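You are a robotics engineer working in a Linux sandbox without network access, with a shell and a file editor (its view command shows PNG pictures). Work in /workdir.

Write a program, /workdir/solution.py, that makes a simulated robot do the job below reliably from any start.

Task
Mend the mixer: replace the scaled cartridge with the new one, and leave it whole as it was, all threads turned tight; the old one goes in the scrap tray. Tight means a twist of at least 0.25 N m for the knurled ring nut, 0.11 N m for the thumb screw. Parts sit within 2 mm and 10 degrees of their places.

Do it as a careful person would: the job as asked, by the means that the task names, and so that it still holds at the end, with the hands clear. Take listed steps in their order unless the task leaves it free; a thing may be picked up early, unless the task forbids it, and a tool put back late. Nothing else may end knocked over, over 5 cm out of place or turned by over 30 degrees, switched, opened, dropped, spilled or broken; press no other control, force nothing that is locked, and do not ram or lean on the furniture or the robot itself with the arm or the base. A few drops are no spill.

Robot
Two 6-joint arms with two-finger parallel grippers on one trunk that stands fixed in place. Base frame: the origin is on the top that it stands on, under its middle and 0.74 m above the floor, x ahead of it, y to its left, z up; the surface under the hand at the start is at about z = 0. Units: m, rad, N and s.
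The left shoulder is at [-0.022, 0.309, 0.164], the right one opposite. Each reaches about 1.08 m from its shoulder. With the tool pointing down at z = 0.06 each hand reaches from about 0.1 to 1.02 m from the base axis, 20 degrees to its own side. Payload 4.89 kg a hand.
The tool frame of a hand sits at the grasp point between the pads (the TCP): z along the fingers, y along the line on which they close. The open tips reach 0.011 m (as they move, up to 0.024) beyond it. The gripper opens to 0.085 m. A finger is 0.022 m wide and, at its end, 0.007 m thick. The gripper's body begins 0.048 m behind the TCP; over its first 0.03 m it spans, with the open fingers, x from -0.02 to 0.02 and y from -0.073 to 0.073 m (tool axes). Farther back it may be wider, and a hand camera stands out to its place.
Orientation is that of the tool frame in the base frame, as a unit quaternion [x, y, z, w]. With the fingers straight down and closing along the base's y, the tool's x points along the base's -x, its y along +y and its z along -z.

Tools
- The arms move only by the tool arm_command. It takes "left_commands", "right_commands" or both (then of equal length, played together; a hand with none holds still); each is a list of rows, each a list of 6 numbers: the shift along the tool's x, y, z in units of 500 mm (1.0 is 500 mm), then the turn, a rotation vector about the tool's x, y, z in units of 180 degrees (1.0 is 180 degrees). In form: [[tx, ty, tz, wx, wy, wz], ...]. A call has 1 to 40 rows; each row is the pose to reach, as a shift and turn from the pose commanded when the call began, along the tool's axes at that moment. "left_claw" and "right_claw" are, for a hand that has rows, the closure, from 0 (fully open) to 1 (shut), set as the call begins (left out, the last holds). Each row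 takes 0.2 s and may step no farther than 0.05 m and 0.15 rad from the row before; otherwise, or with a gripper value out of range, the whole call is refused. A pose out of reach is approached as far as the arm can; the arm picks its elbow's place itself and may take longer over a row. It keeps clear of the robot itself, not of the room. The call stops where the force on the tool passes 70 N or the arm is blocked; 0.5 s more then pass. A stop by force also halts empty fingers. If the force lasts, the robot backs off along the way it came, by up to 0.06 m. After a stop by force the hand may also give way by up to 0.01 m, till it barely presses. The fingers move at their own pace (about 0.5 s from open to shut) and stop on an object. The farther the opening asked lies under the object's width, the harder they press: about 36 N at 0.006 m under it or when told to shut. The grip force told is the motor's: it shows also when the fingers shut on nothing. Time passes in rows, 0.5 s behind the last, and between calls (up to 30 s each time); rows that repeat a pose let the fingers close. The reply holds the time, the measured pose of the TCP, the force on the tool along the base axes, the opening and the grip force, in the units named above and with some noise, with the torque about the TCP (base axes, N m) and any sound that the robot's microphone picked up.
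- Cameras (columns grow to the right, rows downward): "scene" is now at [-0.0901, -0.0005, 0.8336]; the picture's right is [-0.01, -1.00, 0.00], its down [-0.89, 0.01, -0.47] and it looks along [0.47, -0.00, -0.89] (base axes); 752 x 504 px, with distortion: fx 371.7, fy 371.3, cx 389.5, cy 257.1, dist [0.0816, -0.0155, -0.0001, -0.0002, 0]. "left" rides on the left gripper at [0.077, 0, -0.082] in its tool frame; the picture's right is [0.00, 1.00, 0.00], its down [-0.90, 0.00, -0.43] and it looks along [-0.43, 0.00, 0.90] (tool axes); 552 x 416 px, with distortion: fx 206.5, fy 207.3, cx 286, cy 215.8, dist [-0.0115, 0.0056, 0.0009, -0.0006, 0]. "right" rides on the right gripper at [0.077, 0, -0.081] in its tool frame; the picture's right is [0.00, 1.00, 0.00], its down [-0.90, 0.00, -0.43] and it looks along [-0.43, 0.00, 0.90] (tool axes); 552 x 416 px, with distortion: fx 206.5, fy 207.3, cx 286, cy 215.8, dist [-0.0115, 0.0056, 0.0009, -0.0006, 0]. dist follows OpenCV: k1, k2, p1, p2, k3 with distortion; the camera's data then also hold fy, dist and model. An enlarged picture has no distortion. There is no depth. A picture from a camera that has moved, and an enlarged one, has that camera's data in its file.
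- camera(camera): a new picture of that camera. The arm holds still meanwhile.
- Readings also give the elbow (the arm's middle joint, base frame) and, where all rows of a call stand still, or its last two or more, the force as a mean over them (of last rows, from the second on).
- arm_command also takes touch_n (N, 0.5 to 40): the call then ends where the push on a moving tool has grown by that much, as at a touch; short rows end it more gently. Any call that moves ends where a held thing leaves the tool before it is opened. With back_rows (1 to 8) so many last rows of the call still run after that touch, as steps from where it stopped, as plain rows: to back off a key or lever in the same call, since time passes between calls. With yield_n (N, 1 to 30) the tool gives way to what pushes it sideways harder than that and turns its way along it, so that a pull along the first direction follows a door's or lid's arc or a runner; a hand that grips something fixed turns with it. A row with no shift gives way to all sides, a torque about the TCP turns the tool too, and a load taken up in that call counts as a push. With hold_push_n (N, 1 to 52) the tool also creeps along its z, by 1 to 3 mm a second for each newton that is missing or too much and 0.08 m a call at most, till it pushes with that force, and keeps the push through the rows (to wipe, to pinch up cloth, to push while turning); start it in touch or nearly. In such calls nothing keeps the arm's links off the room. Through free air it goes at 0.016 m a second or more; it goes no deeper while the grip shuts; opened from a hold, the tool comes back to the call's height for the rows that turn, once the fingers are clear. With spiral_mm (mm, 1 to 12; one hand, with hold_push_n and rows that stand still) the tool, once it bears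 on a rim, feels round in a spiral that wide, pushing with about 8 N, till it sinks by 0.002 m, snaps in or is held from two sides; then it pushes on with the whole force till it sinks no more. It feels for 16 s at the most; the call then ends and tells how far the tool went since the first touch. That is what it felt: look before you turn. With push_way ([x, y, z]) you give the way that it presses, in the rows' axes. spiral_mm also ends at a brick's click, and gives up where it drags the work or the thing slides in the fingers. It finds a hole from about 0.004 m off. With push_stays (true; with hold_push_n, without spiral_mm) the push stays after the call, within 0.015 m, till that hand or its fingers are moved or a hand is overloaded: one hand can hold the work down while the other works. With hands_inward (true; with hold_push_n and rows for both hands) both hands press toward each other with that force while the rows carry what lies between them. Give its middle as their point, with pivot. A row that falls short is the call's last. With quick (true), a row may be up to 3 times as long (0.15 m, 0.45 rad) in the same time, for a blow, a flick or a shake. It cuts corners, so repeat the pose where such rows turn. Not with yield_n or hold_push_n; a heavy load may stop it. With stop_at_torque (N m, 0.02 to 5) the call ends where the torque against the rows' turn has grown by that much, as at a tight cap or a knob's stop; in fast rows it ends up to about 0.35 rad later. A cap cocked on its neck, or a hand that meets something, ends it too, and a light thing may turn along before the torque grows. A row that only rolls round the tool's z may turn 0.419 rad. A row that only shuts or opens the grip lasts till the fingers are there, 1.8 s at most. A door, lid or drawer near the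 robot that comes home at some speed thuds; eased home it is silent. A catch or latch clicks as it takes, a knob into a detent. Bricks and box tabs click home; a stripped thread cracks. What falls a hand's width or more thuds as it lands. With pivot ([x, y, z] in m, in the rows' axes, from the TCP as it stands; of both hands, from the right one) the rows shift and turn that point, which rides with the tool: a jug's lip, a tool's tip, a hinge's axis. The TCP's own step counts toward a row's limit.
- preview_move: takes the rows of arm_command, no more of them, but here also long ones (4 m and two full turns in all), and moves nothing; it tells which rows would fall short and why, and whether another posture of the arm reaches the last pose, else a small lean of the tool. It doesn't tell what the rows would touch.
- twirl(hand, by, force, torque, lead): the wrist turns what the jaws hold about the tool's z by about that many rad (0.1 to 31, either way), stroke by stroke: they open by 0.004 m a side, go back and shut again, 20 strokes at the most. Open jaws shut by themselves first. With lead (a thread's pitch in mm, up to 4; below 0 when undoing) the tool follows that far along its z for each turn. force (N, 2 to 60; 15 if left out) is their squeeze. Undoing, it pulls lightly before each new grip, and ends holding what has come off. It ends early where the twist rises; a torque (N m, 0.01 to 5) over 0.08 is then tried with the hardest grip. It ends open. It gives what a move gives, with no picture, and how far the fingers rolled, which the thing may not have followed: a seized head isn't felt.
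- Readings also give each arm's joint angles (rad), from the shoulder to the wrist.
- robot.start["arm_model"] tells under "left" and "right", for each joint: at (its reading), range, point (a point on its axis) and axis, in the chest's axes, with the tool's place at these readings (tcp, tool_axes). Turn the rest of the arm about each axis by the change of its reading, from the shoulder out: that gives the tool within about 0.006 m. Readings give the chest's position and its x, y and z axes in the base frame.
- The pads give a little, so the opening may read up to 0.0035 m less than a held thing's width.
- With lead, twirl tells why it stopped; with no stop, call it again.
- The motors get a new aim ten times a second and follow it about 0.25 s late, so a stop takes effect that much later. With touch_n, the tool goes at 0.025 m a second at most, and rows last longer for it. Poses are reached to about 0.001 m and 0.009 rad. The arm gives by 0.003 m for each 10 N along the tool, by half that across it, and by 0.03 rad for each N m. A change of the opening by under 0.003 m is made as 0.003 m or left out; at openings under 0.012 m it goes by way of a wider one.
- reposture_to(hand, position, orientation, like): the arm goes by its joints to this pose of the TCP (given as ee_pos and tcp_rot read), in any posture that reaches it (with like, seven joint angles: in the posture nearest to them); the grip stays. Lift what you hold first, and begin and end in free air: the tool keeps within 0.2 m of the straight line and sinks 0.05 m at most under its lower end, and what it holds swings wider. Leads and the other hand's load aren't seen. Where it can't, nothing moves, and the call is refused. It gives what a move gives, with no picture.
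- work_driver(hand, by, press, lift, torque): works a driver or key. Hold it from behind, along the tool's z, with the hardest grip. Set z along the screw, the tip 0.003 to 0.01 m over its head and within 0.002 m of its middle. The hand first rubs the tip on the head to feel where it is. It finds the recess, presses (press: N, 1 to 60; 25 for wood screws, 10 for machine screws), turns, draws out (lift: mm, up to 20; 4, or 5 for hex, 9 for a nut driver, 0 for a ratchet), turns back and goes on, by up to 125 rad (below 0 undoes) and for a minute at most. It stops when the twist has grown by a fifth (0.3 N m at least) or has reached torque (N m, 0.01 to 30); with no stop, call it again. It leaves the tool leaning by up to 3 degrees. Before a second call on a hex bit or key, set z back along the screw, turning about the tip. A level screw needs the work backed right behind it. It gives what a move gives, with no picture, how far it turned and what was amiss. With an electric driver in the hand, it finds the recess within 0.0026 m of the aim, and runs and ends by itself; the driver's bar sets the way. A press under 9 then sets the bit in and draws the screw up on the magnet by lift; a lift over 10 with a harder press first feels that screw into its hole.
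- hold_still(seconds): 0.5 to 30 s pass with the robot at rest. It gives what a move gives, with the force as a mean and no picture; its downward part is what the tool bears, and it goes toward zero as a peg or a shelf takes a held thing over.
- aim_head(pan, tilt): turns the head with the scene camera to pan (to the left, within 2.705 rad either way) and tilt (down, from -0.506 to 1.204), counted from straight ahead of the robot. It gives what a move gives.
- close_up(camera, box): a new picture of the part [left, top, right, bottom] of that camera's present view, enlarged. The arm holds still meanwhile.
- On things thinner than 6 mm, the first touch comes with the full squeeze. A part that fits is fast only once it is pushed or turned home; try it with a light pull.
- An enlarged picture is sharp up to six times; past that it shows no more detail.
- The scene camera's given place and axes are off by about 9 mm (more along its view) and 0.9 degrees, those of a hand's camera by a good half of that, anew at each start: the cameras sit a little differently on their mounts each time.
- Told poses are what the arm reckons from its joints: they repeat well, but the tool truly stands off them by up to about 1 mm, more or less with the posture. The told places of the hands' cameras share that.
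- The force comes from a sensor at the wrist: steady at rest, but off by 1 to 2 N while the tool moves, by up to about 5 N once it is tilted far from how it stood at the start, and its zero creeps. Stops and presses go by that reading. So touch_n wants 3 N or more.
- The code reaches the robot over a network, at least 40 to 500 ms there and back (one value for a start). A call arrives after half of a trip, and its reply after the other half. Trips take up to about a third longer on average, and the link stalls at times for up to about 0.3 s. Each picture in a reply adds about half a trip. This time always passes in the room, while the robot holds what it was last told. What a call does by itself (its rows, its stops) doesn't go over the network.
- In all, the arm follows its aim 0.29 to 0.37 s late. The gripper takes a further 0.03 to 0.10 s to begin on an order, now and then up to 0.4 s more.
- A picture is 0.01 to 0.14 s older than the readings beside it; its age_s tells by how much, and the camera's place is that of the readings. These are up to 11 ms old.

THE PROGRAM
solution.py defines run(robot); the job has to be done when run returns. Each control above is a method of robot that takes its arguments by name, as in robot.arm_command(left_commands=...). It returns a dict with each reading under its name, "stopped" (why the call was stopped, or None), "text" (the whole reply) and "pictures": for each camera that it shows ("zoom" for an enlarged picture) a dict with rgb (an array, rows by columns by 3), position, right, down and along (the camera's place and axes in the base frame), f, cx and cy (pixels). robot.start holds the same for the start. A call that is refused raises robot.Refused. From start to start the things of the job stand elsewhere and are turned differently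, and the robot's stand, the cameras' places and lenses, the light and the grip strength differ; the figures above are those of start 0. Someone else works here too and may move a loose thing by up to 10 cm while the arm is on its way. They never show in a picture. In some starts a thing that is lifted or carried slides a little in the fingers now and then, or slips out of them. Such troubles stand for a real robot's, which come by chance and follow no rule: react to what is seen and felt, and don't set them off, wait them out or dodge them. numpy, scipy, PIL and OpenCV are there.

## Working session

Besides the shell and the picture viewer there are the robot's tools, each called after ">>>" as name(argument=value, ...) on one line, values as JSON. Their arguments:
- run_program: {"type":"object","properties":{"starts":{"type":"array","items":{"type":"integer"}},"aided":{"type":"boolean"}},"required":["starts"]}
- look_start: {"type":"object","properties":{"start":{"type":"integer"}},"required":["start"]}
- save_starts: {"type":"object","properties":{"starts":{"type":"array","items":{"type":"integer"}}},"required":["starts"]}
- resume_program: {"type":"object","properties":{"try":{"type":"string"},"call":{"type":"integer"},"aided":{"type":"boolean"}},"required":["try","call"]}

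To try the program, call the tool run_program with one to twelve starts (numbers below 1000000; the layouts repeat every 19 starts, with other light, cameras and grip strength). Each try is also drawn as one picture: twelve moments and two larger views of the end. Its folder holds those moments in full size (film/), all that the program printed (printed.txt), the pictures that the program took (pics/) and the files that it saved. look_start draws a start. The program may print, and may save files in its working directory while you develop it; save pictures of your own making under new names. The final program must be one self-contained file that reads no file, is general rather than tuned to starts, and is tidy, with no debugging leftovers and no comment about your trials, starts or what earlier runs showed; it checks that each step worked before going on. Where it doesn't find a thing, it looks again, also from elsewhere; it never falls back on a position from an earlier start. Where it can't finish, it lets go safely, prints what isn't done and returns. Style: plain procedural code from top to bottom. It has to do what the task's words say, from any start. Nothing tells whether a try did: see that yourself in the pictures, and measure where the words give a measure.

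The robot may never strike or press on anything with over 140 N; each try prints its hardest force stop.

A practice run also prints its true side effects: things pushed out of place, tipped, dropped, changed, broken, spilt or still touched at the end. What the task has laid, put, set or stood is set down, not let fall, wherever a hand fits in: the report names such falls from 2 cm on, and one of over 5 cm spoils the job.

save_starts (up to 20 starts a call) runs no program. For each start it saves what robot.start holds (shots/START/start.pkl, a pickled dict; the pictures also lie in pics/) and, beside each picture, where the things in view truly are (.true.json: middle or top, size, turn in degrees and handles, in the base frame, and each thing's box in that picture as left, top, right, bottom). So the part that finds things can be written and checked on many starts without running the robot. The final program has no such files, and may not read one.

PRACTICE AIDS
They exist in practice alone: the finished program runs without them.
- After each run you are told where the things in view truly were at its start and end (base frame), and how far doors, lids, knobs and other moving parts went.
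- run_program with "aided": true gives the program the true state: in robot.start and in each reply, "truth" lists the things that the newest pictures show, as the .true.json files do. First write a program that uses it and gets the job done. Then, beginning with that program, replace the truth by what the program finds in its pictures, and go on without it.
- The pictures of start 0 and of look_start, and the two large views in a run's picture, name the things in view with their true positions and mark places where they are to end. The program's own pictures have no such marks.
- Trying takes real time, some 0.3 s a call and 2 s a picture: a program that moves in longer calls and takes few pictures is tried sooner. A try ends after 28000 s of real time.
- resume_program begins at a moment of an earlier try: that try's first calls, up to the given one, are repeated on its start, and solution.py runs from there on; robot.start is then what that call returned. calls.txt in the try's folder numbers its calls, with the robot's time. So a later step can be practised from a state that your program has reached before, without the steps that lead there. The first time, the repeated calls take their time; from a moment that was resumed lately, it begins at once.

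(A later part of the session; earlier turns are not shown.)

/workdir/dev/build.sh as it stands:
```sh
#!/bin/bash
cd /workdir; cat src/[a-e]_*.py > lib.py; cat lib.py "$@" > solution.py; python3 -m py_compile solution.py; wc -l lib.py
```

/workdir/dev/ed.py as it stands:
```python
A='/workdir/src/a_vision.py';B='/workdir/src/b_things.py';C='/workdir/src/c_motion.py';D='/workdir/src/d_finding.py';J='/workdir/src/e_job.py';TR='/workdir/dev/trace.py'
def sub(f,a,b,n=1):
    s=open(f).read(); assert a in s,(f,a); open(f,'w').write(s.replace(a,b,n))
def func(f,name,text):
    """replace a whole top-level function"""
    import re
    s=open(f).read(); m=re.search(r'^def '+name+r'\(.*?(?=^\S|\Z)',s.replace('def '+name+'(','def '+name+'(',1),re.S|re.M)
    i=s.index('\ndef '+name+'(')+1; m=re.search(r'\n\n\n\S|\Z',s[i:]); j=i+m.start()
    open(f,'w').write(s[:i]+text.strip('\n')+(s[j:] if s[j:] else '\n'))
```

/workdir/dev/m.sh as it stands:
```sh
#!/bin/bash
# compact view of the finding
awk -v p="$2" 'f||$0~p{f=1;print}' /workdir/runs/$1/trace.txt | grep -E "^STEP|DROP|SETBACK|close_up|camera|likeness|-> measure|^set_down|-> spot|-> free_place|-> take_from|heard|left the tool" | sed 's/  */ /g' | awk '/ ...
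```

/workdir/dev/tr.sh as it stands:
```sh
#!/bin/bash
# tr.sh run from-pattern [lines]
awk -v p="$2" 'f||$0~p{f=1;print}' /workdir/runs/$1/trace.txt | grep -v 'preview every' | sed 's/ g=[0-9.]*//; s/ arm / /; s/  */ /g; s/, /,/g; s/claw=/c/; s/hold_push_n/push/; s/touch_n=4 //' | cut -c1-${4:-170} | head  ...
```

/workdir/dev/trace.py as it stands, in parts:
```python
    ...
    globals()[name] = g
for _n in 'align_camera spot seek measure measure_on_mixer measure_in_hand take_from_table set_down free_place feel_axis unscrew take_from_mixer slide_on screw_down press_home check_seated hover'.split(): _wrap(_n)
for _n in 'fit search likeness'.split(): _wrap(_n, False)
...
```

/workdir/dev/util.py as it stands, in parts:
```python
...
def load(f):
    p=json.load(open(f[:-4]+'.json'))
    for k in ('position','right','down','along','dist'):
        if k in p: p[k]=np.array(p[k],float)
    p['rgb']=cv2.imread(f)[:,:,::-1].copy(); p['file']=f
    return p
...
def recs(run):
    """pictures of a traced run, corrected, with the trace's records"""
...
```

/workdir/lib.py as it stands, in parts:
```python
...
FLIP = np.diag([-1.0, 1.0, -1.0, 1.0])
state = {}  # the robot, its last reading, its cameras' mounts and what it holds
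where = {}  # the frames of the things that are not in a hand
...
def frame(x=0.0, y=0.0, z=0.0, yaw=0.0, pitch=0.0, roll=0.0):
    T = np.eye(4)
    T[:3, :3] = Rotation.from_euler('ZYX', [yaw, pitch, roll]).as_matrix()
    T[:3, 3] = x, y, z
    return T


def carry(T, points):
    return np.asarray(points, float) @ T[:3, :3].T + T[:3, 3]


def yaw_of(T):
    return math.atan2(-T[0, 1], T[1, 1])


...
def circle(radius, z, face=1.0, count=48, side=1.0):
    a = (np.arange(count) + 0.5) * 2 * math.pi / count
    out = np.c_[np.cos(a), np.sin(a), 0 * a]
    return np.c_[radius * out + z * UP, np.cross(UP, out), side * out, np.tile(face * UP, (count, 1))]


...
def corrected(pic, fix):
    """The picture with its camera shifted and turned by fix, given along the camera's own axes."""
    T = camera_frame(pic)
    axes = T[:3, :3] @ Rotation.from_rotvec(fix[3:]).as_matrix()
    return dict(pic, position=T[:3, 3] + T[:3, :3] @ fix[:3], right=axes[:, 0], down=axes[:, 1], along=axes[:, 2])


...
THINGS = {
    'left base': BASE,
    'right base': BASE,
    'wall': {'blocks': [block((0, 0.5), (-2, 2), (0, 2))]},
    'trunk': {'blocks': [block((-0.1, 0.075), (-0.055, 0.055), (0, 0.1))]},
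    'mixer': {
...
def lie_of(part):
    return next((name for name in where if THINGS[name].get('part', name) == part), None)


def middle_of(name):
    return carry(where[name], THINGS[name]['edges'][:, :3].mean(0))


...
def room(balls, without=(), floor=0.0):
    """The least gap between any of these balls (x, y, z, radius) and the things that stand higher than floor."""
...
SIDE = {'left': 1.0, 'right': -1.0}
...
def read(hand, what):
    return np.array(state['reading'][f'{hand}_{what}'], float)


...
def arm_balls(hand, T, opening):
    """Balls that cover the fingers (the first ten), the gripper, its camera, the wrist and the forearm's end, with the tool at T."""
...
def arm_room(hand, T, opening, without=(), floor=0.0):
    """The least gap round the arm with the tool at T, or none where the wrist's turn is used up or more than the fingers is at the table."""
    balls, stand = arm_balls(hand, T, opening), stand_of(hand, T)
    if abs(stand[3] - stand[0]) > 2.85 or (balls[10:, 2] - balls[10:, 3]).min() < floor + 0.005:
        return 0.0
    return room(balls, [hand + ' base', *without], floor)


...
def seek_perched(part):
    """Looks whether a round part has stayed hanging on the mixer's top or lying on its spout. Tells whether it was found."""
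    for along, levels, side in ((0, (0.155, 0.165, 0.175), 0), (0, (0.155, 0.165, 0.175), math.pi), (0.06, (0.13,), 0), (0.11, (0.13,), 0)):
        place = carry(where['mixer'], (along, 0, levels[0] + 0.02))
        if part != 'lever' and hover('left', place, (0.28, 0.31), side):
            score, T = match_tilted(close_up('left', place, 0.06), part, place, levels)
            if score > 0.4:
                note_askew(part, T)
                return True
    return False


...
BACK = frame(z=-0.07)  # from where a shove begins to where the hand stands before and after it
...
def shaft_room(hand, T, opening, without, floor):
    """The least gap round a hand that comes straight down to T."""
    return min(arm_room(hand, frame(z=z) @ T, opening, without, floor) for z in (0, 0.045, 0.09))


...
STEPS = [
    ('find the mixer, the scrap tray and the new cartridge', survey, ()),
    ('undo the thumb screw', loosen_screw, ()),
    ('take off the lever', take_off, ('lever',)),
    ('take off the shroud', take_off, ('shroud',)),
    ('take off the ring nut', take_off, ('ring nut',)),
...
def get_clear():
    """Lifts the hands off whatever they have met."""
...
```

View /workdir/m1.png

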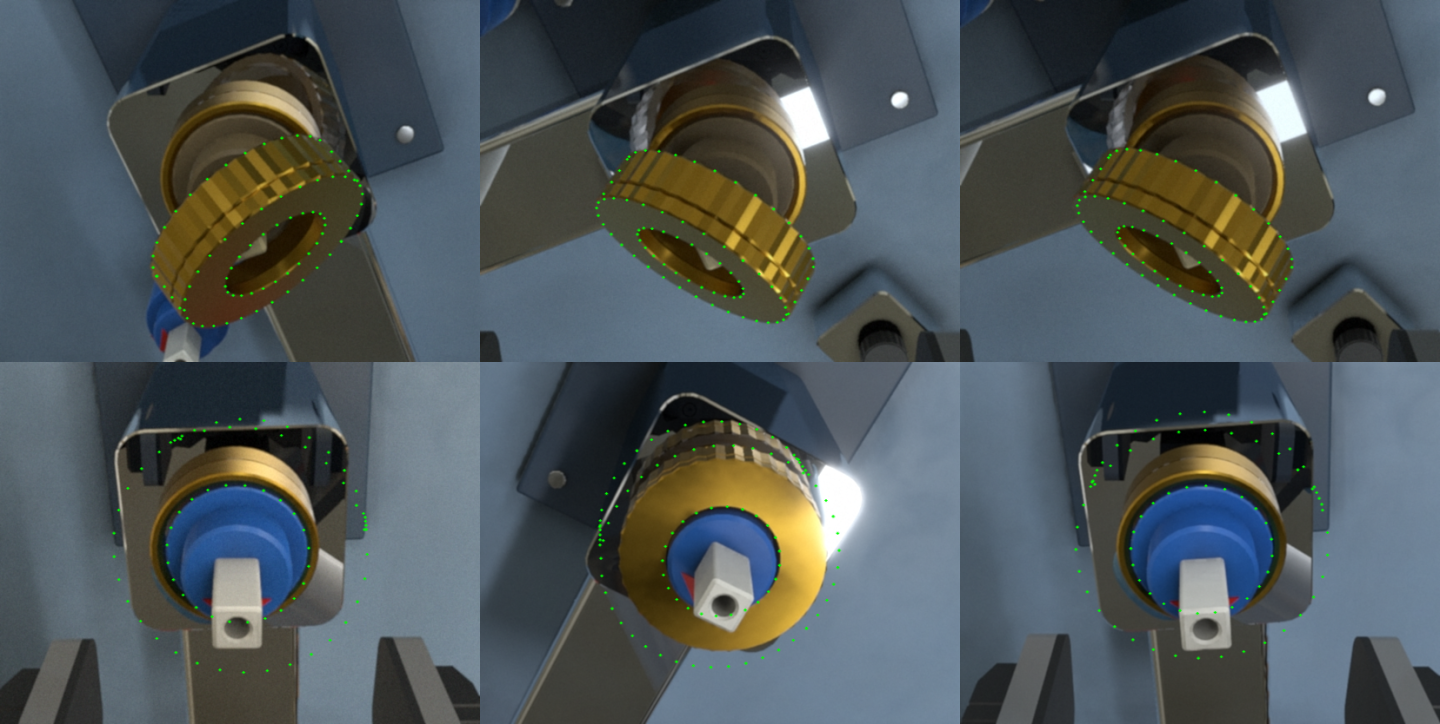

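>>> save_starts(starts=[125,127,129,130,133,140])

```text
shots/125: start.pkl, pics/000_scene.true.json, pics/000_right.true.json, pics/000_left.true.json
shots/127: start.pkl, pics/000_scene.true.json, pics/000_right.true.json, pics/000_left.true.json
shots/129: start.pkl, pics/000_scene.true.json, pics/000_right.true.json, pics/000_left.true.json
shots/130: start.pkl, pics/000_scene.true.json, pics/000_right.true.json, pics/000_left.true.json
shots/133: start.pkl, pics/000_scene.true.json, pics/000_right.true.json, pics/000_left.true.json
shots/140: start.pkl, pics/000_scene.true.json, pics/000_right.true.json, pics/000_left.true.json
```

```bash
cd /workdir && python3 - <<'E'
import sys; sys.path.insert(0,'dev')
from ed import *
sub(D,'''            if score > 0.4:
                note_askew''','''            if score > 0.45:
                note_askew''')
sub(TR,"check_seated hover'.split()","check_seated hover shove seek_perched'.split()")
E
cat > dev/mkresume.py <<'E'
# mkresume.py RUN CALL STEP PART : state for resuming after a part was lost at CALL
import sys,pickle,base64,zlib; sys.path.insert(0,'/workdir/dev')
from util import *
import lib; from lib import *
run,N,step,part=sys.argv[1],int(sys.argv[2]),int(sys.argv[3]),sys.argv[4]
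R=recs(run); start=pickle.load(open(f"/workdir/shots/{run.split('start')[1]}/start.pkl",'rb'))
class Rb: pass
rb=Rb(); rb.start=start; begin(rb)
r=[r for r in R if r['n']>N][0]
state['fixes']=dict(r['fixes']); state['aligned']={h for h in SIDE if abs(r['fixes'][h]).sum()>0}
for q in R:
    if q['n']<=N and 'seen' in q and 'table' in q['seen']: state['table'].setdefault(q['camera'],q['seen']['table'])
sc=[q for q in R if q['camera']=='scene'][0]
state['first view']=state['overview']=corrected(sc['pic'],r['fixes']['scene'])
del state['robot'],state['reading']
W={k:v for k,v in r['where'].items() if not k.startswith(part)}
pickle.dump((state,W,step,part),open('/workdir/dev/resume.pkl','wb'))
print(list(W))
E
cat > dev/x5.py <<'E'

# ---- dev: resume after a loss
def begin(robot):
    s, w, step, part = _pk.load(open('/workdir/dev/resume.pkl', 'rb'))
    state.update(s, robot=robot, reading=robot.start); where.update(w)
    state['lost'][part] = read('left', 'ee_pos')
    del STEPS[:step]
    get_clear()
E
for s in 125 127 129 130 133; do echo == $s; grep -E "^STEP|DROP|SETBACK|left the tool" runs/035_start$s/trace.txt | cut -c1-130 | awk '/^STEP/{s=$0; next} {print s " || " $0}' | tail -n 12 | cut -c1-190; done
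```

```text
== 125
STEP take off the shroud || DROP shroud <[191.8 -55.7 235.6] yaw 79.0 tilt 0.4> [('set_down', 'left')]
STEP take off the shroud ||   SETBACK in set_down the shroud slipped out of the fingers
STEP put the old cartridge in the scrap tray || DROP old cartridge <[244.8  20.2 160.2] yaw 90.1 tilt 0.0> [('take_from_mixer', 'old cartridge')]
STEP put the old cartridge in the scrap tray ||   SETBACK in take_from_mixer the old cartridge slipped out of the fingers
STEP fit the ring nut and turn it tight || DROP ring nut <[  41.9 -179.4   12.3] yaw -0.9 tilt 0.1> [('take_from_table', 'left', 'ring nut')]
STEP fit the ring nut and turn it tight ||   SETBACK in take_from_table the ring nut slipped out of the fingers
== 127
STEP take off the shroud || DROP shroud <[244.7 -80.5 171.2] yaw 89.5 tilt 0.0> [('take_from_mixer', 'shroud')]
STEP take off the shroud ||   SETBACK in take_from_mixer the shroud slipped out of the fingers
STEP take off the ring nut || DROP ring nut <[244.3 -80.2 196. ] yaw 89.5 tilt 0.0> [('take_from_mixer', 'ring nut')]
STEP take off the ring nut ||   SETBACK in take_from_mixer the ring nut slipped out of the fingers
STEP take off the ring nut ||   #130 t=335.7 arm n=24 p=[560.6 260.2 206.4] y=-2.9 F=[0.2, 0.8, -0.1] Tz=0.02 w=0.0 g=29.1 row 19: the held thing left the tool 
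STEP take off the ring nut ||   SETBACK in set_down the ring nut slipped out of the fingers
STEP put the old cartridge in the scrap tray || DROP old cartridge <[269.9 -15.7 199.6] yaw 119.5 tilt 0.5> []
== 129
STEP take off the lever || DROP lever <[ 296.2 -129.8  204.3] yaw 90.2 tilt 0.0> [('take_from_mixer', 'lever')]
STEP take off the lever ||   SETBACK in take_from_mixer the lever slipped out of the fingers
STEP take off the ring nut || DROP ring nut <[ 289.4 -119.3  225.4] yaw 75.3 tilt 0.5> [('set_down', 'left')]
STEP take off the ring nut ||   SETBACK in set_down the ring nut slipped out of the fingers
== 130
STEP take off the ring nut ||   #103 t=248.3 arm n=4 p=[ 244.6 -130.   242.2] y=102.3 F=[0.2, -0.2, 0.3] Tz=0.0 w=0.0 g=28.6 row 4: the held thing left the tool
STEP take off the ring nut ||   SETBACK in take_from_mixer the ring nut slipped out of the fingers
STEP put the old cartridge in the scrap tray || DROP old cartridge <[ 245.3 -130.   159.5] yaw 90.2 tilt 0.0> [('take_from_mixer', 'old cartridge')]
STEP put the old cartridge in the scrap tray ||   SETBACK in take_from_mixer the old cartridge slipped out of the fingers
STEP fit the ring nut and turn it tight || DROP ring nut <[559.  119.1  12.5] yaw -0.7 tilt 0.0> [('take_from_table', 'left', 'ring nut')]
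STEP fit the ring nut and turn it tight ||   SETBACK in take_from_table the ring nut slipped out of the fingers
STEP fit the ring nut and turn it tight ||   #192 t=440.6 arm n=29 p=[550.  105.1 300.6] y=-130.3 F=[0.0, -0.4, 0.2] Tz=0.02 w=0.0 g=27.0 row 8: the held thing left the tool
STEP fit the ring nut and turn it tight ||   SETBACK in slide_on the ring nut slipped out of the fingers
== 133
STEP take off the lever ||   SETBACK in set_down the lever slipped out of the fingers
STEP take off the shroud || DROP shroud <[ 132.5 -167.9  188.1] yaw -37.1 tilt 0.2> [('set_down', 'left')]
STEP take off the shroud ||   SETBACK in set_down the shroud slipped out of the fingers
STEP fit the new cartridge || DROP new cartridge <[ 232.6 -301.9    8. ] yaw 174.7 tilt 0.0> [('take_from_table', 'left', 'new cartridge')]
STEP fit the new cartridge ||   SETBACK in take_from_table the new cartridge slipped out of the fingers
STEP fit the ring nut and turn it tight || DROP ring nut <[388.3  46.2 140.2] yaw 18.1 tilt 0.2> [('slide_on', 'left', 'ring nut')]
STEP fit the ring nut and turn it tight ||   SETBACK in slide_on the ring nut slipped out of the fingers
STEP fit the ring nut and turn it tight ||   #196 t=447.5 arm n=22 p=[402.4  36.9  56.1] y=-13.9 F=[0.2, 0.7, -0.2] Tz=-0.01 w=0.0 g=25.7 row 1: the held thing left the tool
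STEP fit the ring nut and turn it tight ||   SETBACK in slide_on the ring nut slipped out of the fingers
STEP fit the shroud ||   #304 t=662.7 arm n=4 p=[ 244.9 -129.4  217.9] y=-58.0 F=[0.4, 0.1, -0.6] Tz=-0.01 w=0.0345 g=0.0 row 4: the held thing left the 
STEP fit the lever || DROP lever upside down <[  21.4 -219.4    7.9] yaw -170.9 tilt 0.0> [('take_from_table', 'left', 'lever')]
STEP fit the lever ||   SETBACK in take_from_table the lever upside down slipped out of the fingers
```

```bash
cd /workdir && for s in 125 127 129 133; do echo == $s; grep -E -A2 "^DROP|^STEP" runs/035_start$s/trace.txt | grep -E "^DROP|^STEP|#[0-9]+ t=.*claw" | cut -c1-100 | tail -n 14; done; grep -n -A3 "^DROP old cartridge" runs/035_start127/trace.txt | cut -c1-160;  dev/m.sh 035_start133 'DROP lever upside' 40 200 | tail -n 22
```

```text
== 125
  #63 t=167.0 arm n=13 claw=0.106 p=[244.   20.  214.1] y=42.9 F=[-0.6, 0.5, 0.2] Tz=0.0 w=0.0764 g=
DROP shroud <[191.8 -55.7 235.6] yaw 79.0 tilt 0.4> [('set_down', 'left')]
  #73 t=183.9 arm n=3 claw=0.224 p=[ 125.4 -118.1  202. ] y=21.4 F=[-0.4, 0.4, 0.0] Tz=-0.02 w=0.065
STEP take off the ring nut
STEP put the old cartridge in the scrap tray
  #138 t=343.2 arm n=14 claw=0.412 p=[245.8  19.1 227.2] y=42.1 F=[-0.6, 0.4, 0.3] Tz=0.0 w=0.0503 g
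DROP old cartridge <[244.8  20.2 160.2] yaw 90.1 tilt 0.0> [('take_from_mixer', 'old cartridge')]
  #143 t=352.6 arm n=1 claw=0.6 p=[244.8  18.8 251.2] y=42.6 F=[-0.9, 0.4, -1.0] Tz=-0.01 w=0.0344 g
STEP fit the new cartridge
STEP fit the ring nut and turn it tight
DROP ring nut <[  41.9 -179.4   12.3] yaw -0.9 tilt 0.1> [('take_from_table', 'left', 'ring nut')]
  #186 t=446.1 arm n=1 claw=0.312 p=[  42.3 -180.5   48.6] y=-169.2 F=[-0.3, -0.5, -0.3] Tz=0.0 w=0.
STEP fit the shroud
STEP get the hands clear
== 127
  #49 t=135.7 arm n=24 claw=0.247 p=[244.5 -79.9 240.9] y=-68.0 F=[-0.3, 0.1, -0.1] Tz=0.0 w=0.0645 
STEP take off the shroud
  #63 t=166.0 arm n=13 claw=0.106 p=[245.  -79.3 213.5] y=-144.9 F=[0.3, 0.6, -0.2] Tz=0.02 w=0.0765
DROP shroud <[244.7 -80.5 171.2] yaw 89.5 tilt 0.0> [('take_from_mixer', 'shroud')]
  #68 t=175.8 arm n=3 claw=0.224 p=[244.6 -80.2 226.2] y=-144.9 F=[0.0, -0.5, -0.5] Tz=0.0 w=0.0665 
STEP take off the ring nut
DROP ring nut <[244.3 -80.2 196. ] yaw 89.5 tilt 0.0> [('take_from_mixer', 'ring nut')]
  #114 t=292.9 arm n=2 claw=0.312 p=[244.7 -80.6 243.3] y=105.3 F=[0.0, 0.2, -0.8] Tz=0.0 w=0.0585 g
STEP put the old cartridge in the scrap tray
  #138 t=363.0 arm n=22 claw=0.412 p=[244.3 -79.4 229.8] y=-169.9 F=[-0.5, 1.0, -0.1] Tz=0.0 w=0.050
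DROP old cartridge <[269.9 -15.7 199.6] yaw 119.5 tilt 0.5> []
  #146 t=378.4 arm n=3 claw=0.6 p=[281.5  32.  253.7] y=-117.3 F=[-0.2, 0.5, -0.1] Tz=0.01 w=0.0345 
  #147 t=380.1 arm n=2 claw=0.453 p=[281.4  31.9 253.7] y=-117.4 F=[-0.2, 0.5, 0.1] Tz=0.02 w=0.0465
STEP get the hands clear
== 129
STEP find the mixer, the scrap tray and the new cartridge
STEP undo the thumb screw
  #24 t=68.3 arm n=10 claw=0.6 p=[ 295.2 -130.7  255.9] y=-124.3 F=[0.5, -1.1, 1.1] Tz=0.0 w=0.0343 
STEP take off the lever
  #57 t=142.7 arm n=24 claw=0.247 p=[ 295.8 -129.9  240.6] y=-67.0 F=[1.0, -1.0, 0.0] Tz=0.02 w=0.06
DROP lever <[ 296.2 -129.8  204.3] yaw 90.2 tilt 0.0> [('take_from_mixer', 'lever')]
  #63 t=154.0 arm n=1 claw=0.388 p=[ 296.3 -129.1  237.6] y=-90.1 F=[1.0, -1.4, -1.0] Tz=0.0 w=0.052
STEP take off the shroud
  #81 t=185.3 arm n=12 claw=0.106 p=[ 297.2 -130.2  214.2] y=36.1 F=[0.6, -1.3, 0.1] Tz=0.02 w=0.076
STEP take off the ring nut
DROP ring nut <[ 289.4 -119.3  225.4] yaw 75.3 tilt 0.5> [('set_down', 'left')]
  #127 t=284.3 arm n=3 claw=0.312 p=[ 278.6 -104.5  253. ] y=68.8 F=[0.4, -1.2, 0.0] Tz=0.03 w=0.058
STEP get the hands clear
== 133
  #114 t=285.4 arm n=15 claw=0.412 p=[ 244.2 -128.6  229.3] y=-58.3 F=[0.4, 0.3, 0.5] Tz=-0.01 w=0.0
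STEP fit the new cartridge
DROP new cartridge <[ 232.6 -301.9    8. ] yaw 174.7 tilt 0.0> [('take_from_table', 'left', 'new car
  #140 t=331.6 arm n=2 claw=0.6 p=[ 232.8 -302.1  102.9] y=-57.8 F=[-0.1, 0.7, -0.9] Tz=-0.01 w=0.03
STEP fit the ring nut and turn it tight
DROP ring nut <[388.3  46.2 140.2] yaw 18.1 tilt 0.2> [('slide_on', 'left', 'ring nut')]
  #179 t=412.5 arm n=3 claw=0.312 p=[337.1 -37.3 236.2] y=81.0 F=[0.3, 1.0, -0.6] Tz=-0.01 w=0.0587 
STEP fit the shroud
STEP fit the lever
DROP lever upside down <[  21.4 -219.4    7.9] yaw -170.9 tilt 0.0> [('take_from_table', 'left', 'le
  #329 t=712.2 arm n=2 claw=0.388 p=[  27.6 -218.3   50.4] y=-170.7 l=-30 F=[0.5, -0.1, 0.2] Tz=-0.0
STEP turn the thumb screw tight
  #381 t=837.1 arm n=5 claw=0.6 p=[ 244.7 -129.7  275. ] y=90.2 F=[0.3, -0.4, -0.2] Tz=-0.01 w=0.034
STEP get the hands clear
255:DROP old cartridge <[269.9 -15.7 199.6] yaw 119.5 tilt 0.5> []
256-  #146 t=378.4 arm n=3 claw=0.6 p=[281.5  32.  253.7] y=-117.3 F=[-0.2, 0.5, -0.1] Tz=0.01 w=0.0345 g=0.1  heard: thud, thud
257-  #147 t=380.1 arm n=2 claw=0.453 p=[281.4  31.9 253.7] y=-117.4 F=[-0.2, 0.5, 0.1] Tz=0.02 w=0.0465 g=0.1  
258-  #148 t=381.7 arm n=3 p=[281.1  32.  283.9] y=-117.4 F=[-0.1, 0.7, -0.6] Tz=-0.01 w=0.0465 g=0.1  
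 #374  mixer lever:[247 -91 220]y-90t0  IH <[-0.2 -0.1 25. ] yaw -0.4 tilt 0.7> world <[ 246.9 -130.7 208.1] yaw 90.4 tilt 0.6>
 #380  mixer lever:[245 -90 186]y-90t3 L0.6553  _on_mixer (<[ 244.9 -129.7 176.2] yaw 90.3 tilt 0.0>, 0.6553) 
STEP turn the thumb screw tight
 #382  thumb screw:[ 278 -229 11]y-124t90 L0.1426  _on_mixer (<[ 244.9 -129.8 200. ] yaw 90.4 tilt 0.0>, 0.1426) 
 #385 camera scene thumb screw:[ 278 -229 11]y-124t90  -> spot True thumb screw on edge <[ 289.8 -229.7 0. ] yaw 150.0 tilt 0.0>
 #388  thumb screw:[ 278 -229 11]y-124t90 L0.4425 L0.6937 L0.4803   True thumb screw on edge <[ 288.4 -235.6 1.5] yaw 146.1 tilt 1.5>
 -> take_from_table False 
align_camera right
 #391 camera right 
 #393 close_up right 
 #395 close_up right 
 #397 close_up right 
 #399 close_up right 
 -> align_camera <[ 246.2 -129.9 0. ] yaw 90.0 tilt 0.0> 
 -> take_from_table False 
 -> take_from_table False 
 -> take_from_table False 
 -> take_from_table False 
 -> take_from_table False 
 -> take_from_table False 
 -> take_from_table False 
STEP get the hands clear
```

```bash
cd /workdir && python3 - <<'E'
import sys; sys.path.insert(0,'dev')
from ed import *
f='/workdir/dev/mkresume.py'
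sub(f,"pickle.dump((state,W,step,part),open('/workdir/dev/resume.pkl','wb'))","""t=float([l for l in open(f'/workdir/runs/{run}/calls.txt') if l.split()[0]==str(N)][0].split()[1])
pickle.dump((state,W,step,part),open(f'/workdir/dev/resume_{t:.1f}.pkl','wb')); print(t)""")
sub('/workdir/dev/x5.py',"""open('/workdir/dev/resume.pkl', 'rb')""","""open(min(__import__('glob').glob('/workdir/dev/resume_*.pkl'), key=lambda f: abs(float(f.split('_')[-1][:-4]) - robot.start['time'])), 'rb')""")
E
python3 dev/mkresume.py 035_start127 146 5 'old cartridge'; python3 dev/mkresume.py 035_start129 127 4 'ring nut'; python3 dev/mkresume.py 035_start125 73 3 shroud; python3 dev/mkresume.py 036_start140 79 3 shroud; python3 dev/mkresume.py 035_start130 192 7 'ring nut'; python3 dev/mkresume.py 035_start133 380 10 'thumb screw'; dev/build.sh dev/trace.py dev/x5.py
```

```text
378.4
['leaflet', 'wall', 'scrap tray', 'new cartridge', 'mixer', 'trunk', 'left base', 'right base', 'lever', 'shroud', 'ring nut upside down']
284.3
['leaflet', 'wall', 'scrap tray', 'mixer', 'old cartridge', 'trunk', 'left base', 'right base', 'new cartridge', 'lever', 'shroud']
183.9
['leaflet', 'wall', 'scrap tray', 'new cartridge', 'mixer', 'ring nut', 'old cartridge', 'trunk', 'left base', 'right base', 'lever']
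183.6
['leaflet', 'wall', 'scrap tray', 'mixer', 'ring nut', 'old cartridge', 'trunk', 'left base', 'right base', 'new cartridge', 'lever']
440.6
['leaflet', 'wall', 'scrap tray', 'mixer', 'trunk', 'left base', 'right base', 'lever', 'shroud', 'old cartridge', 'new cartridge']
835.1
['leaflet', 'wall', 'scrap tray', 'mixer', 'trunk', 'left base', 'right base', 'old cartridge', 'new cartridge', 'ring nut', 'shroud', 'lever']
1523 lib.py
```

>>> resume_program(try="035_start127", call=146, aided=true)

```text
start 127: the program ran to its end; ended at 927 s after 245 calls; force stops 0; side effects: mx worn was dropped, not set down; picture: runs/038_start127/film.png
truly, at the start (base frame, m): new cartridge middle [0.117, -0.271, 0.042], turned 18.0 degrees; mixer lever middle [0.245, -0.041, 0.188], turned -90.0 degrees; chrome shroud middle [0.245, -0.08, 0.161], turned -90.0 degrees; thumb screw middle [0.245, -0.08, 0.199], turned -90.0 degrees; scrap top [0.26, 0.21, 0.004], turned -90.0 degrees; leaflet middle [0.447, -0.061, 0.133], turned -89.0 degrees; scrap tray middle [0.26, 0.21, 0.016], turned -90.0 degrees
truly, at the end (base frame, m): new cartridge middle [0.117, -0.271, 0.042], turned 18.0 degrees; mixer lever middle [0.058, -0.174, 0.013], turned -170.0 degrees; knurled ring nut middle [0.572, 0.282, 0.007], turned 74.0 degrees; chrome shroud middle [0.421, 0.26, 0.011], turned 53.0 degrees; thumb screw middle [0.019, -0.18, 0.024], turned -5.0 degrees; scaled cartridge middle [0.287, -0.044, 0.03], turned -151.0 degrees; scrap top [0.26, 0.21, 0.004], turned -90.0 degrees
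While trying to put the old cartridge in the scrap tray: neither hand can get at the old cartridge.
While trying to put the old cartridge in the scrap tray: neither hand can get at the old cartridge.
While trying to put the old cartridge in the scrap tray: neither hand can get at the old cartridge.
While trying to put the old cartridge in the scrap tray: neither hand can get at the old cartridge.
Not done: put the old cartridge in the scrap tray; fit the new cartridge; fit the ring nut and turn it tight; fit the shroud; fit the lever; turn the thumb screw tight.
calls 245 time 926.6
```

```bash
cd /workdir && dev/tr.sh 038_start127 '^seek' 75 190 | grep -v "^ -> search\|^ -> fit"
```

```text
seek old cartridge
 #3 t=386.5 n=18 p=[-75.6 268. 599.5] y=-89.6 F=[0.0,0.2,-0.3] Tz=-0.01 w=0.0465 
 #4 camera scene 
spot
 -> spot True old cartridge lying <[-78.5 552. 0. ] yaw -20.0 tilt 0.0>
hover left
 #5 preview left hand would fall short: row 25,26,27 (row 25: joint 6 at its end (1 is at the shoulder); short by 0.029 m and 7.435 rad; another posture of the 
 #7 t=396.2 n=24 c0.0 p=[291.3 407.5 160. ] y=85.5 F=[0.0,0.7,-0.2] Tz=0.01 w=0.0853 
 #8 t=401.9 n=23 c0.0 p=[-90.4 632.6 159.5] y=-98.8 F=[-0.3,0.7,-0.1] Tz=0.0 w=0.0853 
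 #9 t=403.8 n=4 c0.0 p=[-110.6 619.1 159.5] y=-91.5 F=[0.1,0.6,-0.2] Tz=-0.01 w=0.0853 
 -> hover True 
measure left old cartridge
 #10 close_up left 
 -> likeness 0.0626 
 -> likeness 0.0097 
 -> measure False 
spot
 -> spot True old cartridge lying <[-61.5 548. 0. ] yaw -160.0 tilt 0.0>
hover left
 #12 t=412.1 n=8 c0.0 p=[-83. 614.7 160.7] y=-64.4 F=[-0.2,0.6,-0.2] Tz=0.0 w=0.0853 
 -> hover True 
measure left old cartridge
 #13 close_up left 
 -> likeness 0.0118 
 -> likeness 0.0057 
 -> measure False 
spot
 -> spot True old cartridge lying <[-38.6 592.4 0. ] yaw 24.0 tilt 0.0>
hover left
 #15 t=419.9 n=7 c0.0 p=[-17.7 654.4 159.3] y=-66.4 F=[-0.5,0.4,-0.1] Tz=0.0 w=0.0853 
 -> hover True 
measure left old cartridge
 #16 close_up left 
 -> likeness 0.0217 
 -> likeness 0.0094 
 -> measure False 
hover left
 #17 preview left hand would fall short: row 25,26,27,28 (row 25: joint 6 at its end (1 is at the shoulder); short by 0.037 m and 8.57 rad; another posture of t
 #18 preview left hand would fall short: row 25,26 (row 25: joint 6 at its end (1 is at the shoulder); short by 0.053 m and 8.779 rad; another posture of the 
 #19 preview left hand would fall short: row 25,26,27,28,29,30 (row 25: joint 6 at its end (1 is at the shoulder); short by 0.04 m and 8.395 rad; another post
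 #21 t=432.3 n=24 c0.0 p=[374.9 561. 159.8] y=117.3 F=[-0.8,1.1,-0.6] Tz=0.0 w=0.0853 
 #22 t=438.4 n=25 c0.0 p=[281.9 33.2 302.8] y=-50.8 F=[0.1,0.6,-0.7] Tz=-0.01 w=0.0853 
 #23 t=440.1 n=3 p=[280.8 32. 299.5] y=-50.8 F=[0.2,0.9,0.2] Tz=0.0 w=0.0853 
 -> hover True 
 #24 camera left scaled cartridge:[287 -44 30]y-151t90
spot
 -> spot True old cartridge lying <[231. 172.2 0. ] yaw -80.0 tilt 0.0>
hover left
 #26 t=448.4 n=9 c0.0 p=[229.3 177.8 159.8] y=-86.7 F=[0.5,0.8,0.1] Tz=0.01 w=0.0853 
 -> hover True 
measure left old cartridge
 #27 close_up left scaled cartridge:[287 -44 30]y-151t90
```

View /workdir/runs/038_start127/film.png

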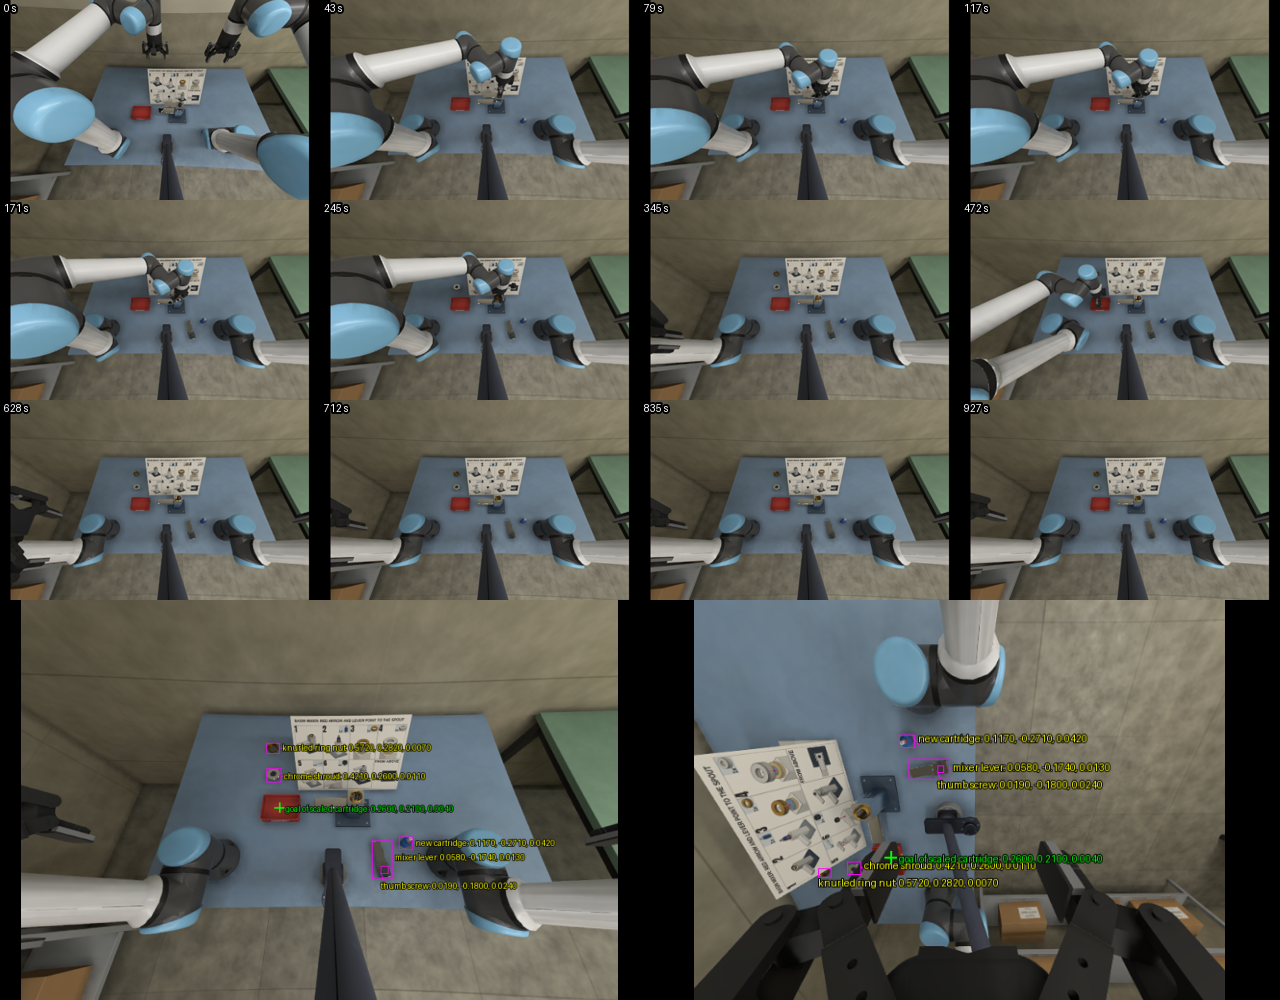

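```bash
cd /workdir && dev/m.sh 038_start127 '#24 ' 14 230; cat > dev/e39.py <<'E'
import sys; sys.path.insert(0,'/workdir/dev')
import pickle, numpy as np
import lib; from lib import *
D=pickle.load(open('runs/038_start127/data.pkl','rb'))
state['bases']={'left':np.array([0.06,0.42]),'right':np.array([0.06,-0.42])}
r=[r for r in D if r['caller'] and r['caller'][0]=='align_camera'][0]
where.update(r['where']); name=lie_of('old cartridge'); print(name,where[name][:3,3],math.degrees(yaw_of(where[name])),where['leaflet'][:3,3])
points, middle = carry(where[name], THINGS[name]['edges'][:, :3]), middle_of(name)
for hand in SIDE:
  for k,way in enumerate(circle(1, 0, count=24)[:, :3]):
    gaps = [room(np.c_[points + s * way, 0 * points[:, 0]], [name], 0.011) for s in np.linspace(0, 0.04, 4)]
    if min(gaps) <= min(gaps[0] - 0.002, 0.003): continue
    start, tips = middle + (((points - middle) @ way).min() - 0.022) * way, 0.014
    best=[]
    for turn, lean in itertools.product(np.arange(8) * math.pi / 4, np.arange(-2,5)*0.26):
        T = frame(*start[:2], tips + 0.011 * abs(math.sin(lean)), math.atan2(way[1], way[0]) + turn, lean) @ frame(z=0.024) @ FLIP
        g = min(arm_room(hand, frame(*(0.01 * k * way)) @ T, 0, [name], tips - 0.002) or -1 for k in range(4))
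        best.append((round(g*1000),round(min(shaft_room(hand, T @ BACK, 0, [], 0), arm_room(hand, T @ frame(z=-0.03), 0, [], tips))*1000),round(math.degrees(turn)),round(math.degrees(lean))))
    print(hand,round(math.degrees(math.atan2(way[1],way[0]))),np.round(np.array(gaps)*1000),sorted(best,key=lambda b:-min(b[:2]))[:3])
E
python3 dev/e39.py
```

```text
 #24 camera left scaled cartridge:[287 -44 30]y-151t90  -> spot True old cartridge lying <[231. 172.2 0. ] yaw -80.0 tilt 0.0>
 #27  scaled cartridge:[287 -44 30]y-151t90 L0.1241 L0.2455 L0.0704 L-0.0194 L0.1495 L0.1541 L0.0966 L0.1460 L0.2320 L0.1668 L0.1458 L0.1344 L0.2307 L0.2176 L0.2034   False   -> spot True old cartridge lying <[231. 208.2 0. ] yaw 
 #30  scaled cartridge:[287 -44 30]y-151t90 L0.0960 L0.0867 L0.0137 L0.0750 L0.0444 L0.0828 L0.0634 L0.0686 L0.0770 L0.0800 L0.0425 L0.1445 L0.0337 L0.0677 L0.0741   False   -> spot True old cartridge <[230. 158. 0.] yaw -0.0 tilt
 #33  scaled cartridge:[287 -44 30]y-151t90 L0.0469 L0.2631 L0.1277 L0.1132 L0.1607 L0.1574 L0.2736 L0.2175 L0.2531 L0.1521 L0.1041 L0.2347 L0.2262 L0.1637 L0.1553   False 
 #36 camera left scaled cartridge:[287 -44 30]y-151t90  -> spot True old cartridge lying <[279.1 -40.9 0. ] yaw 120.0 tilt 0.0>
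 #39  scaled cartridge:[287 -44 30]y-151t90 L0.0428 L0.5882   True old cartridge lying <[283.5 -36.8 17. ] yaw 118.3 tilt 1.4>
 -> take_from_table False 
align_camera right
 #42 camera right 
 #44 close_up right 
 #46 close_up right 
 #48 close_up right 
 #50 close_up right 
old cartridge lying [ 0.28349331 -0.03684436  0.01695535] 118.34266976860499 [ 0.444508   -0.06542477  0.        ]
left 7 [ 0.  9. 15.  6.] [(-23, -24, 45, 45), (-27, -19, 180, 60), (-28, -13, 0, 30)]
left 23 [ 0. 10. 16.  8.] [(-17, -17, 135, 60), (-24, -22, 45, 60), (-28, -6, 135, 45)]
left 38 [ 0. 10. 19. 11.] [(-26, -22, 180, -30), (-28, -15, 0, 45), (-31, -23, 135, -15)]
left 53 [ 0.  9. 22. 17.] [(-24, -24, 180, -30), (-25, -6, 225, 60), (-26, -18, 135, -15)]
left 68 [ 0.  8. 20. 24.] [(-21, -14, 90, -15), (-14, -22, 0, 60), (-24, -17, 135, -15)]
left 82 [ 0.  6. 18. 29.] [(-17, 14, 180, 60), (-22, -12, 225, 45), (-23, -14, 90, -15)]
left 98 [ 0.  6. 13. 22.] [(-5, -1, 180, 60), (-12, 14, 0, -30), (-15, 11, 180, 45)]
left 112 [ 0.  3.  9. 12.] [(-14, -2, 180, 30), (-16, -3, 45, 0), (-16, -8, 90, 0)]
left 128 [0. 1. 4. 2.] [(-12, 4, 135, 45), (-16, -5, 90, 0), (-16, -4, 135, 60)]
left 142 [0. 0. 0. 0.] [(-21, -3, 90, 0), (-21, -3, 180, 15), (-23, -3, 270, 0)]
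left 158 [0. 0. 0. 0.] [(-20, -11, 90, -15), (-20, -11, 270, 15), (-22, -1, 180, 15)]
left 172 [0. 0. 0. 0.] [(-18, -8, 135, 15), (-22, -10, 45, 0), (-23, -12, 90, 60)]
left -172 [0. 0. 0. 0.] [(-18, 1, 135, 15), (-21, -17, 225, 30), (-19, -22, 135, 30)]
left -158 [0. 0. 0. 0.] [(-18, 10, 135, 15), (-19, -6, 0, 0), (-22, -22, 135, 30)]
left -143 [0. 0. 0. 0.] [(-17, -13, 90, 30), (-17, -15, 180, 30), (-18, 13, 135, 15)]
left -128 [0. 0. 0. 0.] [(-17, -13, 90, 30), (-17, -12, 180, 30), (-18, 8, 90, 15)]
left -112 [0. 0. 0. 0.] [(-9, -7, 90, 30), (-9, -7, 135, 30), (-15, -4, 315, 0)]
left -98 [0. 0. 0. 0.] [(-5, 5, 135, 30), (-5, -1, 180, 60), (-6, -4, 90, 30)]
left -83 [0. 0. 0. 0.] [(-8, 8, 90, 30), (-11, 0, 135, 45), (-16, -5, 45, 30)]
left -68 [0. 0. 0. 0.] [(-8, 7, 90, 30), (-9, 3, 135, 60), (-14, -4, 45, 30)]
left -53 [0. 0. 1. 4.] [(-12, -6, 45, 30), (-15, 11, 225, 45), (-18, -11, 90, 45)]
left -38 [ 0.  3.  8. 11.] [(-17, 18, 225, 45), (-18, -8, 45, 30), (-23, -16, 90, 45)]
left -22 [ 0.  5. 14.  8.] [(-22, 22, 180, 45), (-19, -23, 180, 60), (-24, -6, 0, -30)]
left -8 [ 0.  8. 15.  6.] [(-18, 11, 180, 45), (-24, -16, 0, -30), (-23, -24, 45, 45)]
right 7 [ 0.  9. 15.  6.] [(-17, -9, 135, 60), (-23, -2, 135, 45), (-23, -24, 45, 45)]
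right 23 [ 0. 10. 16.  8.] [(-17, -17, 135, 60), (-24, -22, 45, 60), (-28, -6, 135, 45)]
right 38 [ 0. 10. 19. 11.] [(-26, -18, 90, -30), (-28, -15, 0, 45), (-30, -20, 135, 60)]
right 53 [ 0.  9. 22. 17.] [(-25, -11, 90, -30), (-25, -13, 90, 60), (-25, -6, 225, 60)]
right 68 [ 0.  8. 20. 24.] [(-13, 1, 225, 60), (-18, -6, 45, -30), (-21, -14, 90, -15)]
right 82 [ 0.  6. 18. 29.] [(-13, 0, 225, 45), (-15, -7, 45, -30), (-17, -7, 45, -15)]
right 98 [ 0.  6. 13. 22.] [(-5, -1, 180, 60), (-12, 14, 0, -30), (-15, -7, 45, -15)]
right 112 [ 0.  3.  9. 12.] [(-14, -2, 180, 30), (-15, -7, 0, -30), (-16, -3, 45, 0)]
right 128 [0. 1. 4. 2.] [(-12, 4, 135, 45), (-16, -4, 135, 60), (-17, -14, 180, 30)]
right 142 [0. 0. 0. 0.] [(-21, -8, 0, 0), (-21, -3, 180, 15), (-23, -3, 270, 0)]
right 158 [0. 0. 0. 0.] [(-20, -11, 90, -15), (-20, -11, 270, 15), (-22, -1, 180, 15)]
right 172 [0. 0. 0. 0.] [(-18, -8, 135, 15), (-23, -12, 90, 60), (-24, -12, 90, -30)]
right -172 [0. 0. 0. 0.] [(-18, 1, 135, 15), (-21, -17, 225, 30), (-19, -22, 135, 30)]
right -158 [0. 0. 0. 0.] [(-18, 10, 135, 15), (-19, -6, 0, 0), (-22, -22, 135, 30)]
right -143 [0. 0. 0. 0.] [(-17, -13, 90, 30), (-17, -15, 180, 30), (-18, 13, 135, 15)]
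right -128 [0. 0. 0. 0.] [(-17, -13, 90, 30), (-17, -12, 180, 30), (-18, 8, 90, 15)]
right -112 [0. 0. 0. 0.] [(-9, -7, 90, 30), (-9, -7, 135, 30), (-15, -4, 315, 0)]
right -98 [0. 0. 0. 0.] [(-5, 5, 135, 30), (-5, -1, 180, 60), (-6, -4, 90, 30)]
right -83 [0. 0. 0. 0.] [(-8, 8, 90, 30), (-13, -8, 135, 45), (-16, -5, 45, 30)]
right -68 [0. 0. 0. 0.] [(-8, 7, 90, 30), (-14, -4, 45, 30), (-17, 1, 225, 60)]
right -53 [0. 0. 1. 4.] [(-12, -6, 45, 30), (-15, 11, 225, 45), (-18, 2, 135, 60)]
right -38 [ 0.  3.  8. 11.] [(-16, 1, 180, 60), (-17, 18, 225, 45), (-18, -8, 45, 30)]
right -22 [ 0.  5. 14.  8.] [(-22, 22, 180, 45), (-19, -23, 180, 60), (-24, -6, 0, -30)]
right -8 [ 0.  8. 15.  6.] [(-18, -3, 135, 60), (-18, 11, 180, 45), (-24, -16, 0, -30)]
```

```bash
cd /workdir && cat >> dev/e39.py <<'E'
print('-----')
for deg,turn,lean in ((97.5,180,59.6),(-97.5,180,59.6),(-82.5,90,30),(-97.5,135,30)):
    way=frame(yaw=math.radians(deg))[:3,0]; lean=math.radians(lean)
    start= middle + (((points - middle) @ way).min() - 0.022) * way
    T = frame(*start[:2], tips + 0.011 * abs(math.sin(lean)), math.radians(deg+turn), lean) @ frame(z=0.024) @ FLIP
    for k in range(0,7,2):
        b=arm_balls('left',frame(*(0.01*k*way))@T,0)
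        print(deg,k,[(i,n,round(g*1000)) for i in range(len(b)) for n in ('mixer','leaflet') if (g:=room(b[i:i+1],where.keys()-{n},0.012))<0.003])
E
python3 dev/e39.py | sed -n '/-----/,$p'; ls runs/038_start127/pics | head -30
```

```text
-----
97.5 0 [(9, 'leaflet', -5), (17, 'leaflet', -5)]
97.5 2 [(2, 'mixer', 2), (9, 'leaflet', -2), (17, 'leaflet', -2)]
97.5 4 [(2, 'mixer', -1), (3, 'mixer', -10), (9, 'leaflet', 0), (13, 'mixer', -10), (17, 'leaflet', 1)]
97.5 6 [(1, 'mixer', 3), (2, 'mixer', -4), (3, 'mixer', -14), (4, 'mixer', -9), (9, 'leaflet', 3), (10, 'mixer', 0), (13, 'mixer', -15)]
-97.5 0 [(4, 'leaflet', -5)]
-97.5 2 [(4, 'leaflet', -2), (9, 'mixer', 1), (13, 'mixer', 0)]
-97.5 4 [(4, 'leaflet', 0), (9, 'mixer', -7), (10, 'mixer', -4), (13, 'mixer', -2)]
-97.5 6 [(9, 'mixer', -7), (10, 'mixer', -10), (13, 'mixer', -4)]
-82.5 0 [(13, 'mixer', -8)]
-82.5 2 [(13, 'mixer', -8)]
-82.5 4 [(13, 'mixer', -8), (14, 'leaflet', 3)]
-82.5 6 [(13, 'mixer', -25), (14, 'leaflet', 1)]
-97.5 0 [(4, 'leaflet', 3), (13, 'mixer', -3)]
-97.5 2 [(13, 'mixer', -4)]
-97.5 4 [(9, 'mixer', 1), (13, 'mixer', -11)]
-97.5 6 [(9, 'mixer', -2), (13, 'mixer', -27)]
189_scene.json
189_scene.png
195_zoom.json
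195_zoom.png
199_zoom.json
199_zoom.png
202_zoom.json
202_zoom.png
211_left.json
211_left.png
214_zoom.json
214_zoom.png
218_zoom.json
218_zoom.png
222_zoom.json
222_zoom.png
225_left.json
225_left.png
229_zoom.json
229_zoom.png
232_right.json
232_right.png
234_zoom.json
234_zoom.png
237_zoom.json
237_zoom.png
239_zoom.json
239_zoom.png
241_zoom.json
241_zoom.png
```

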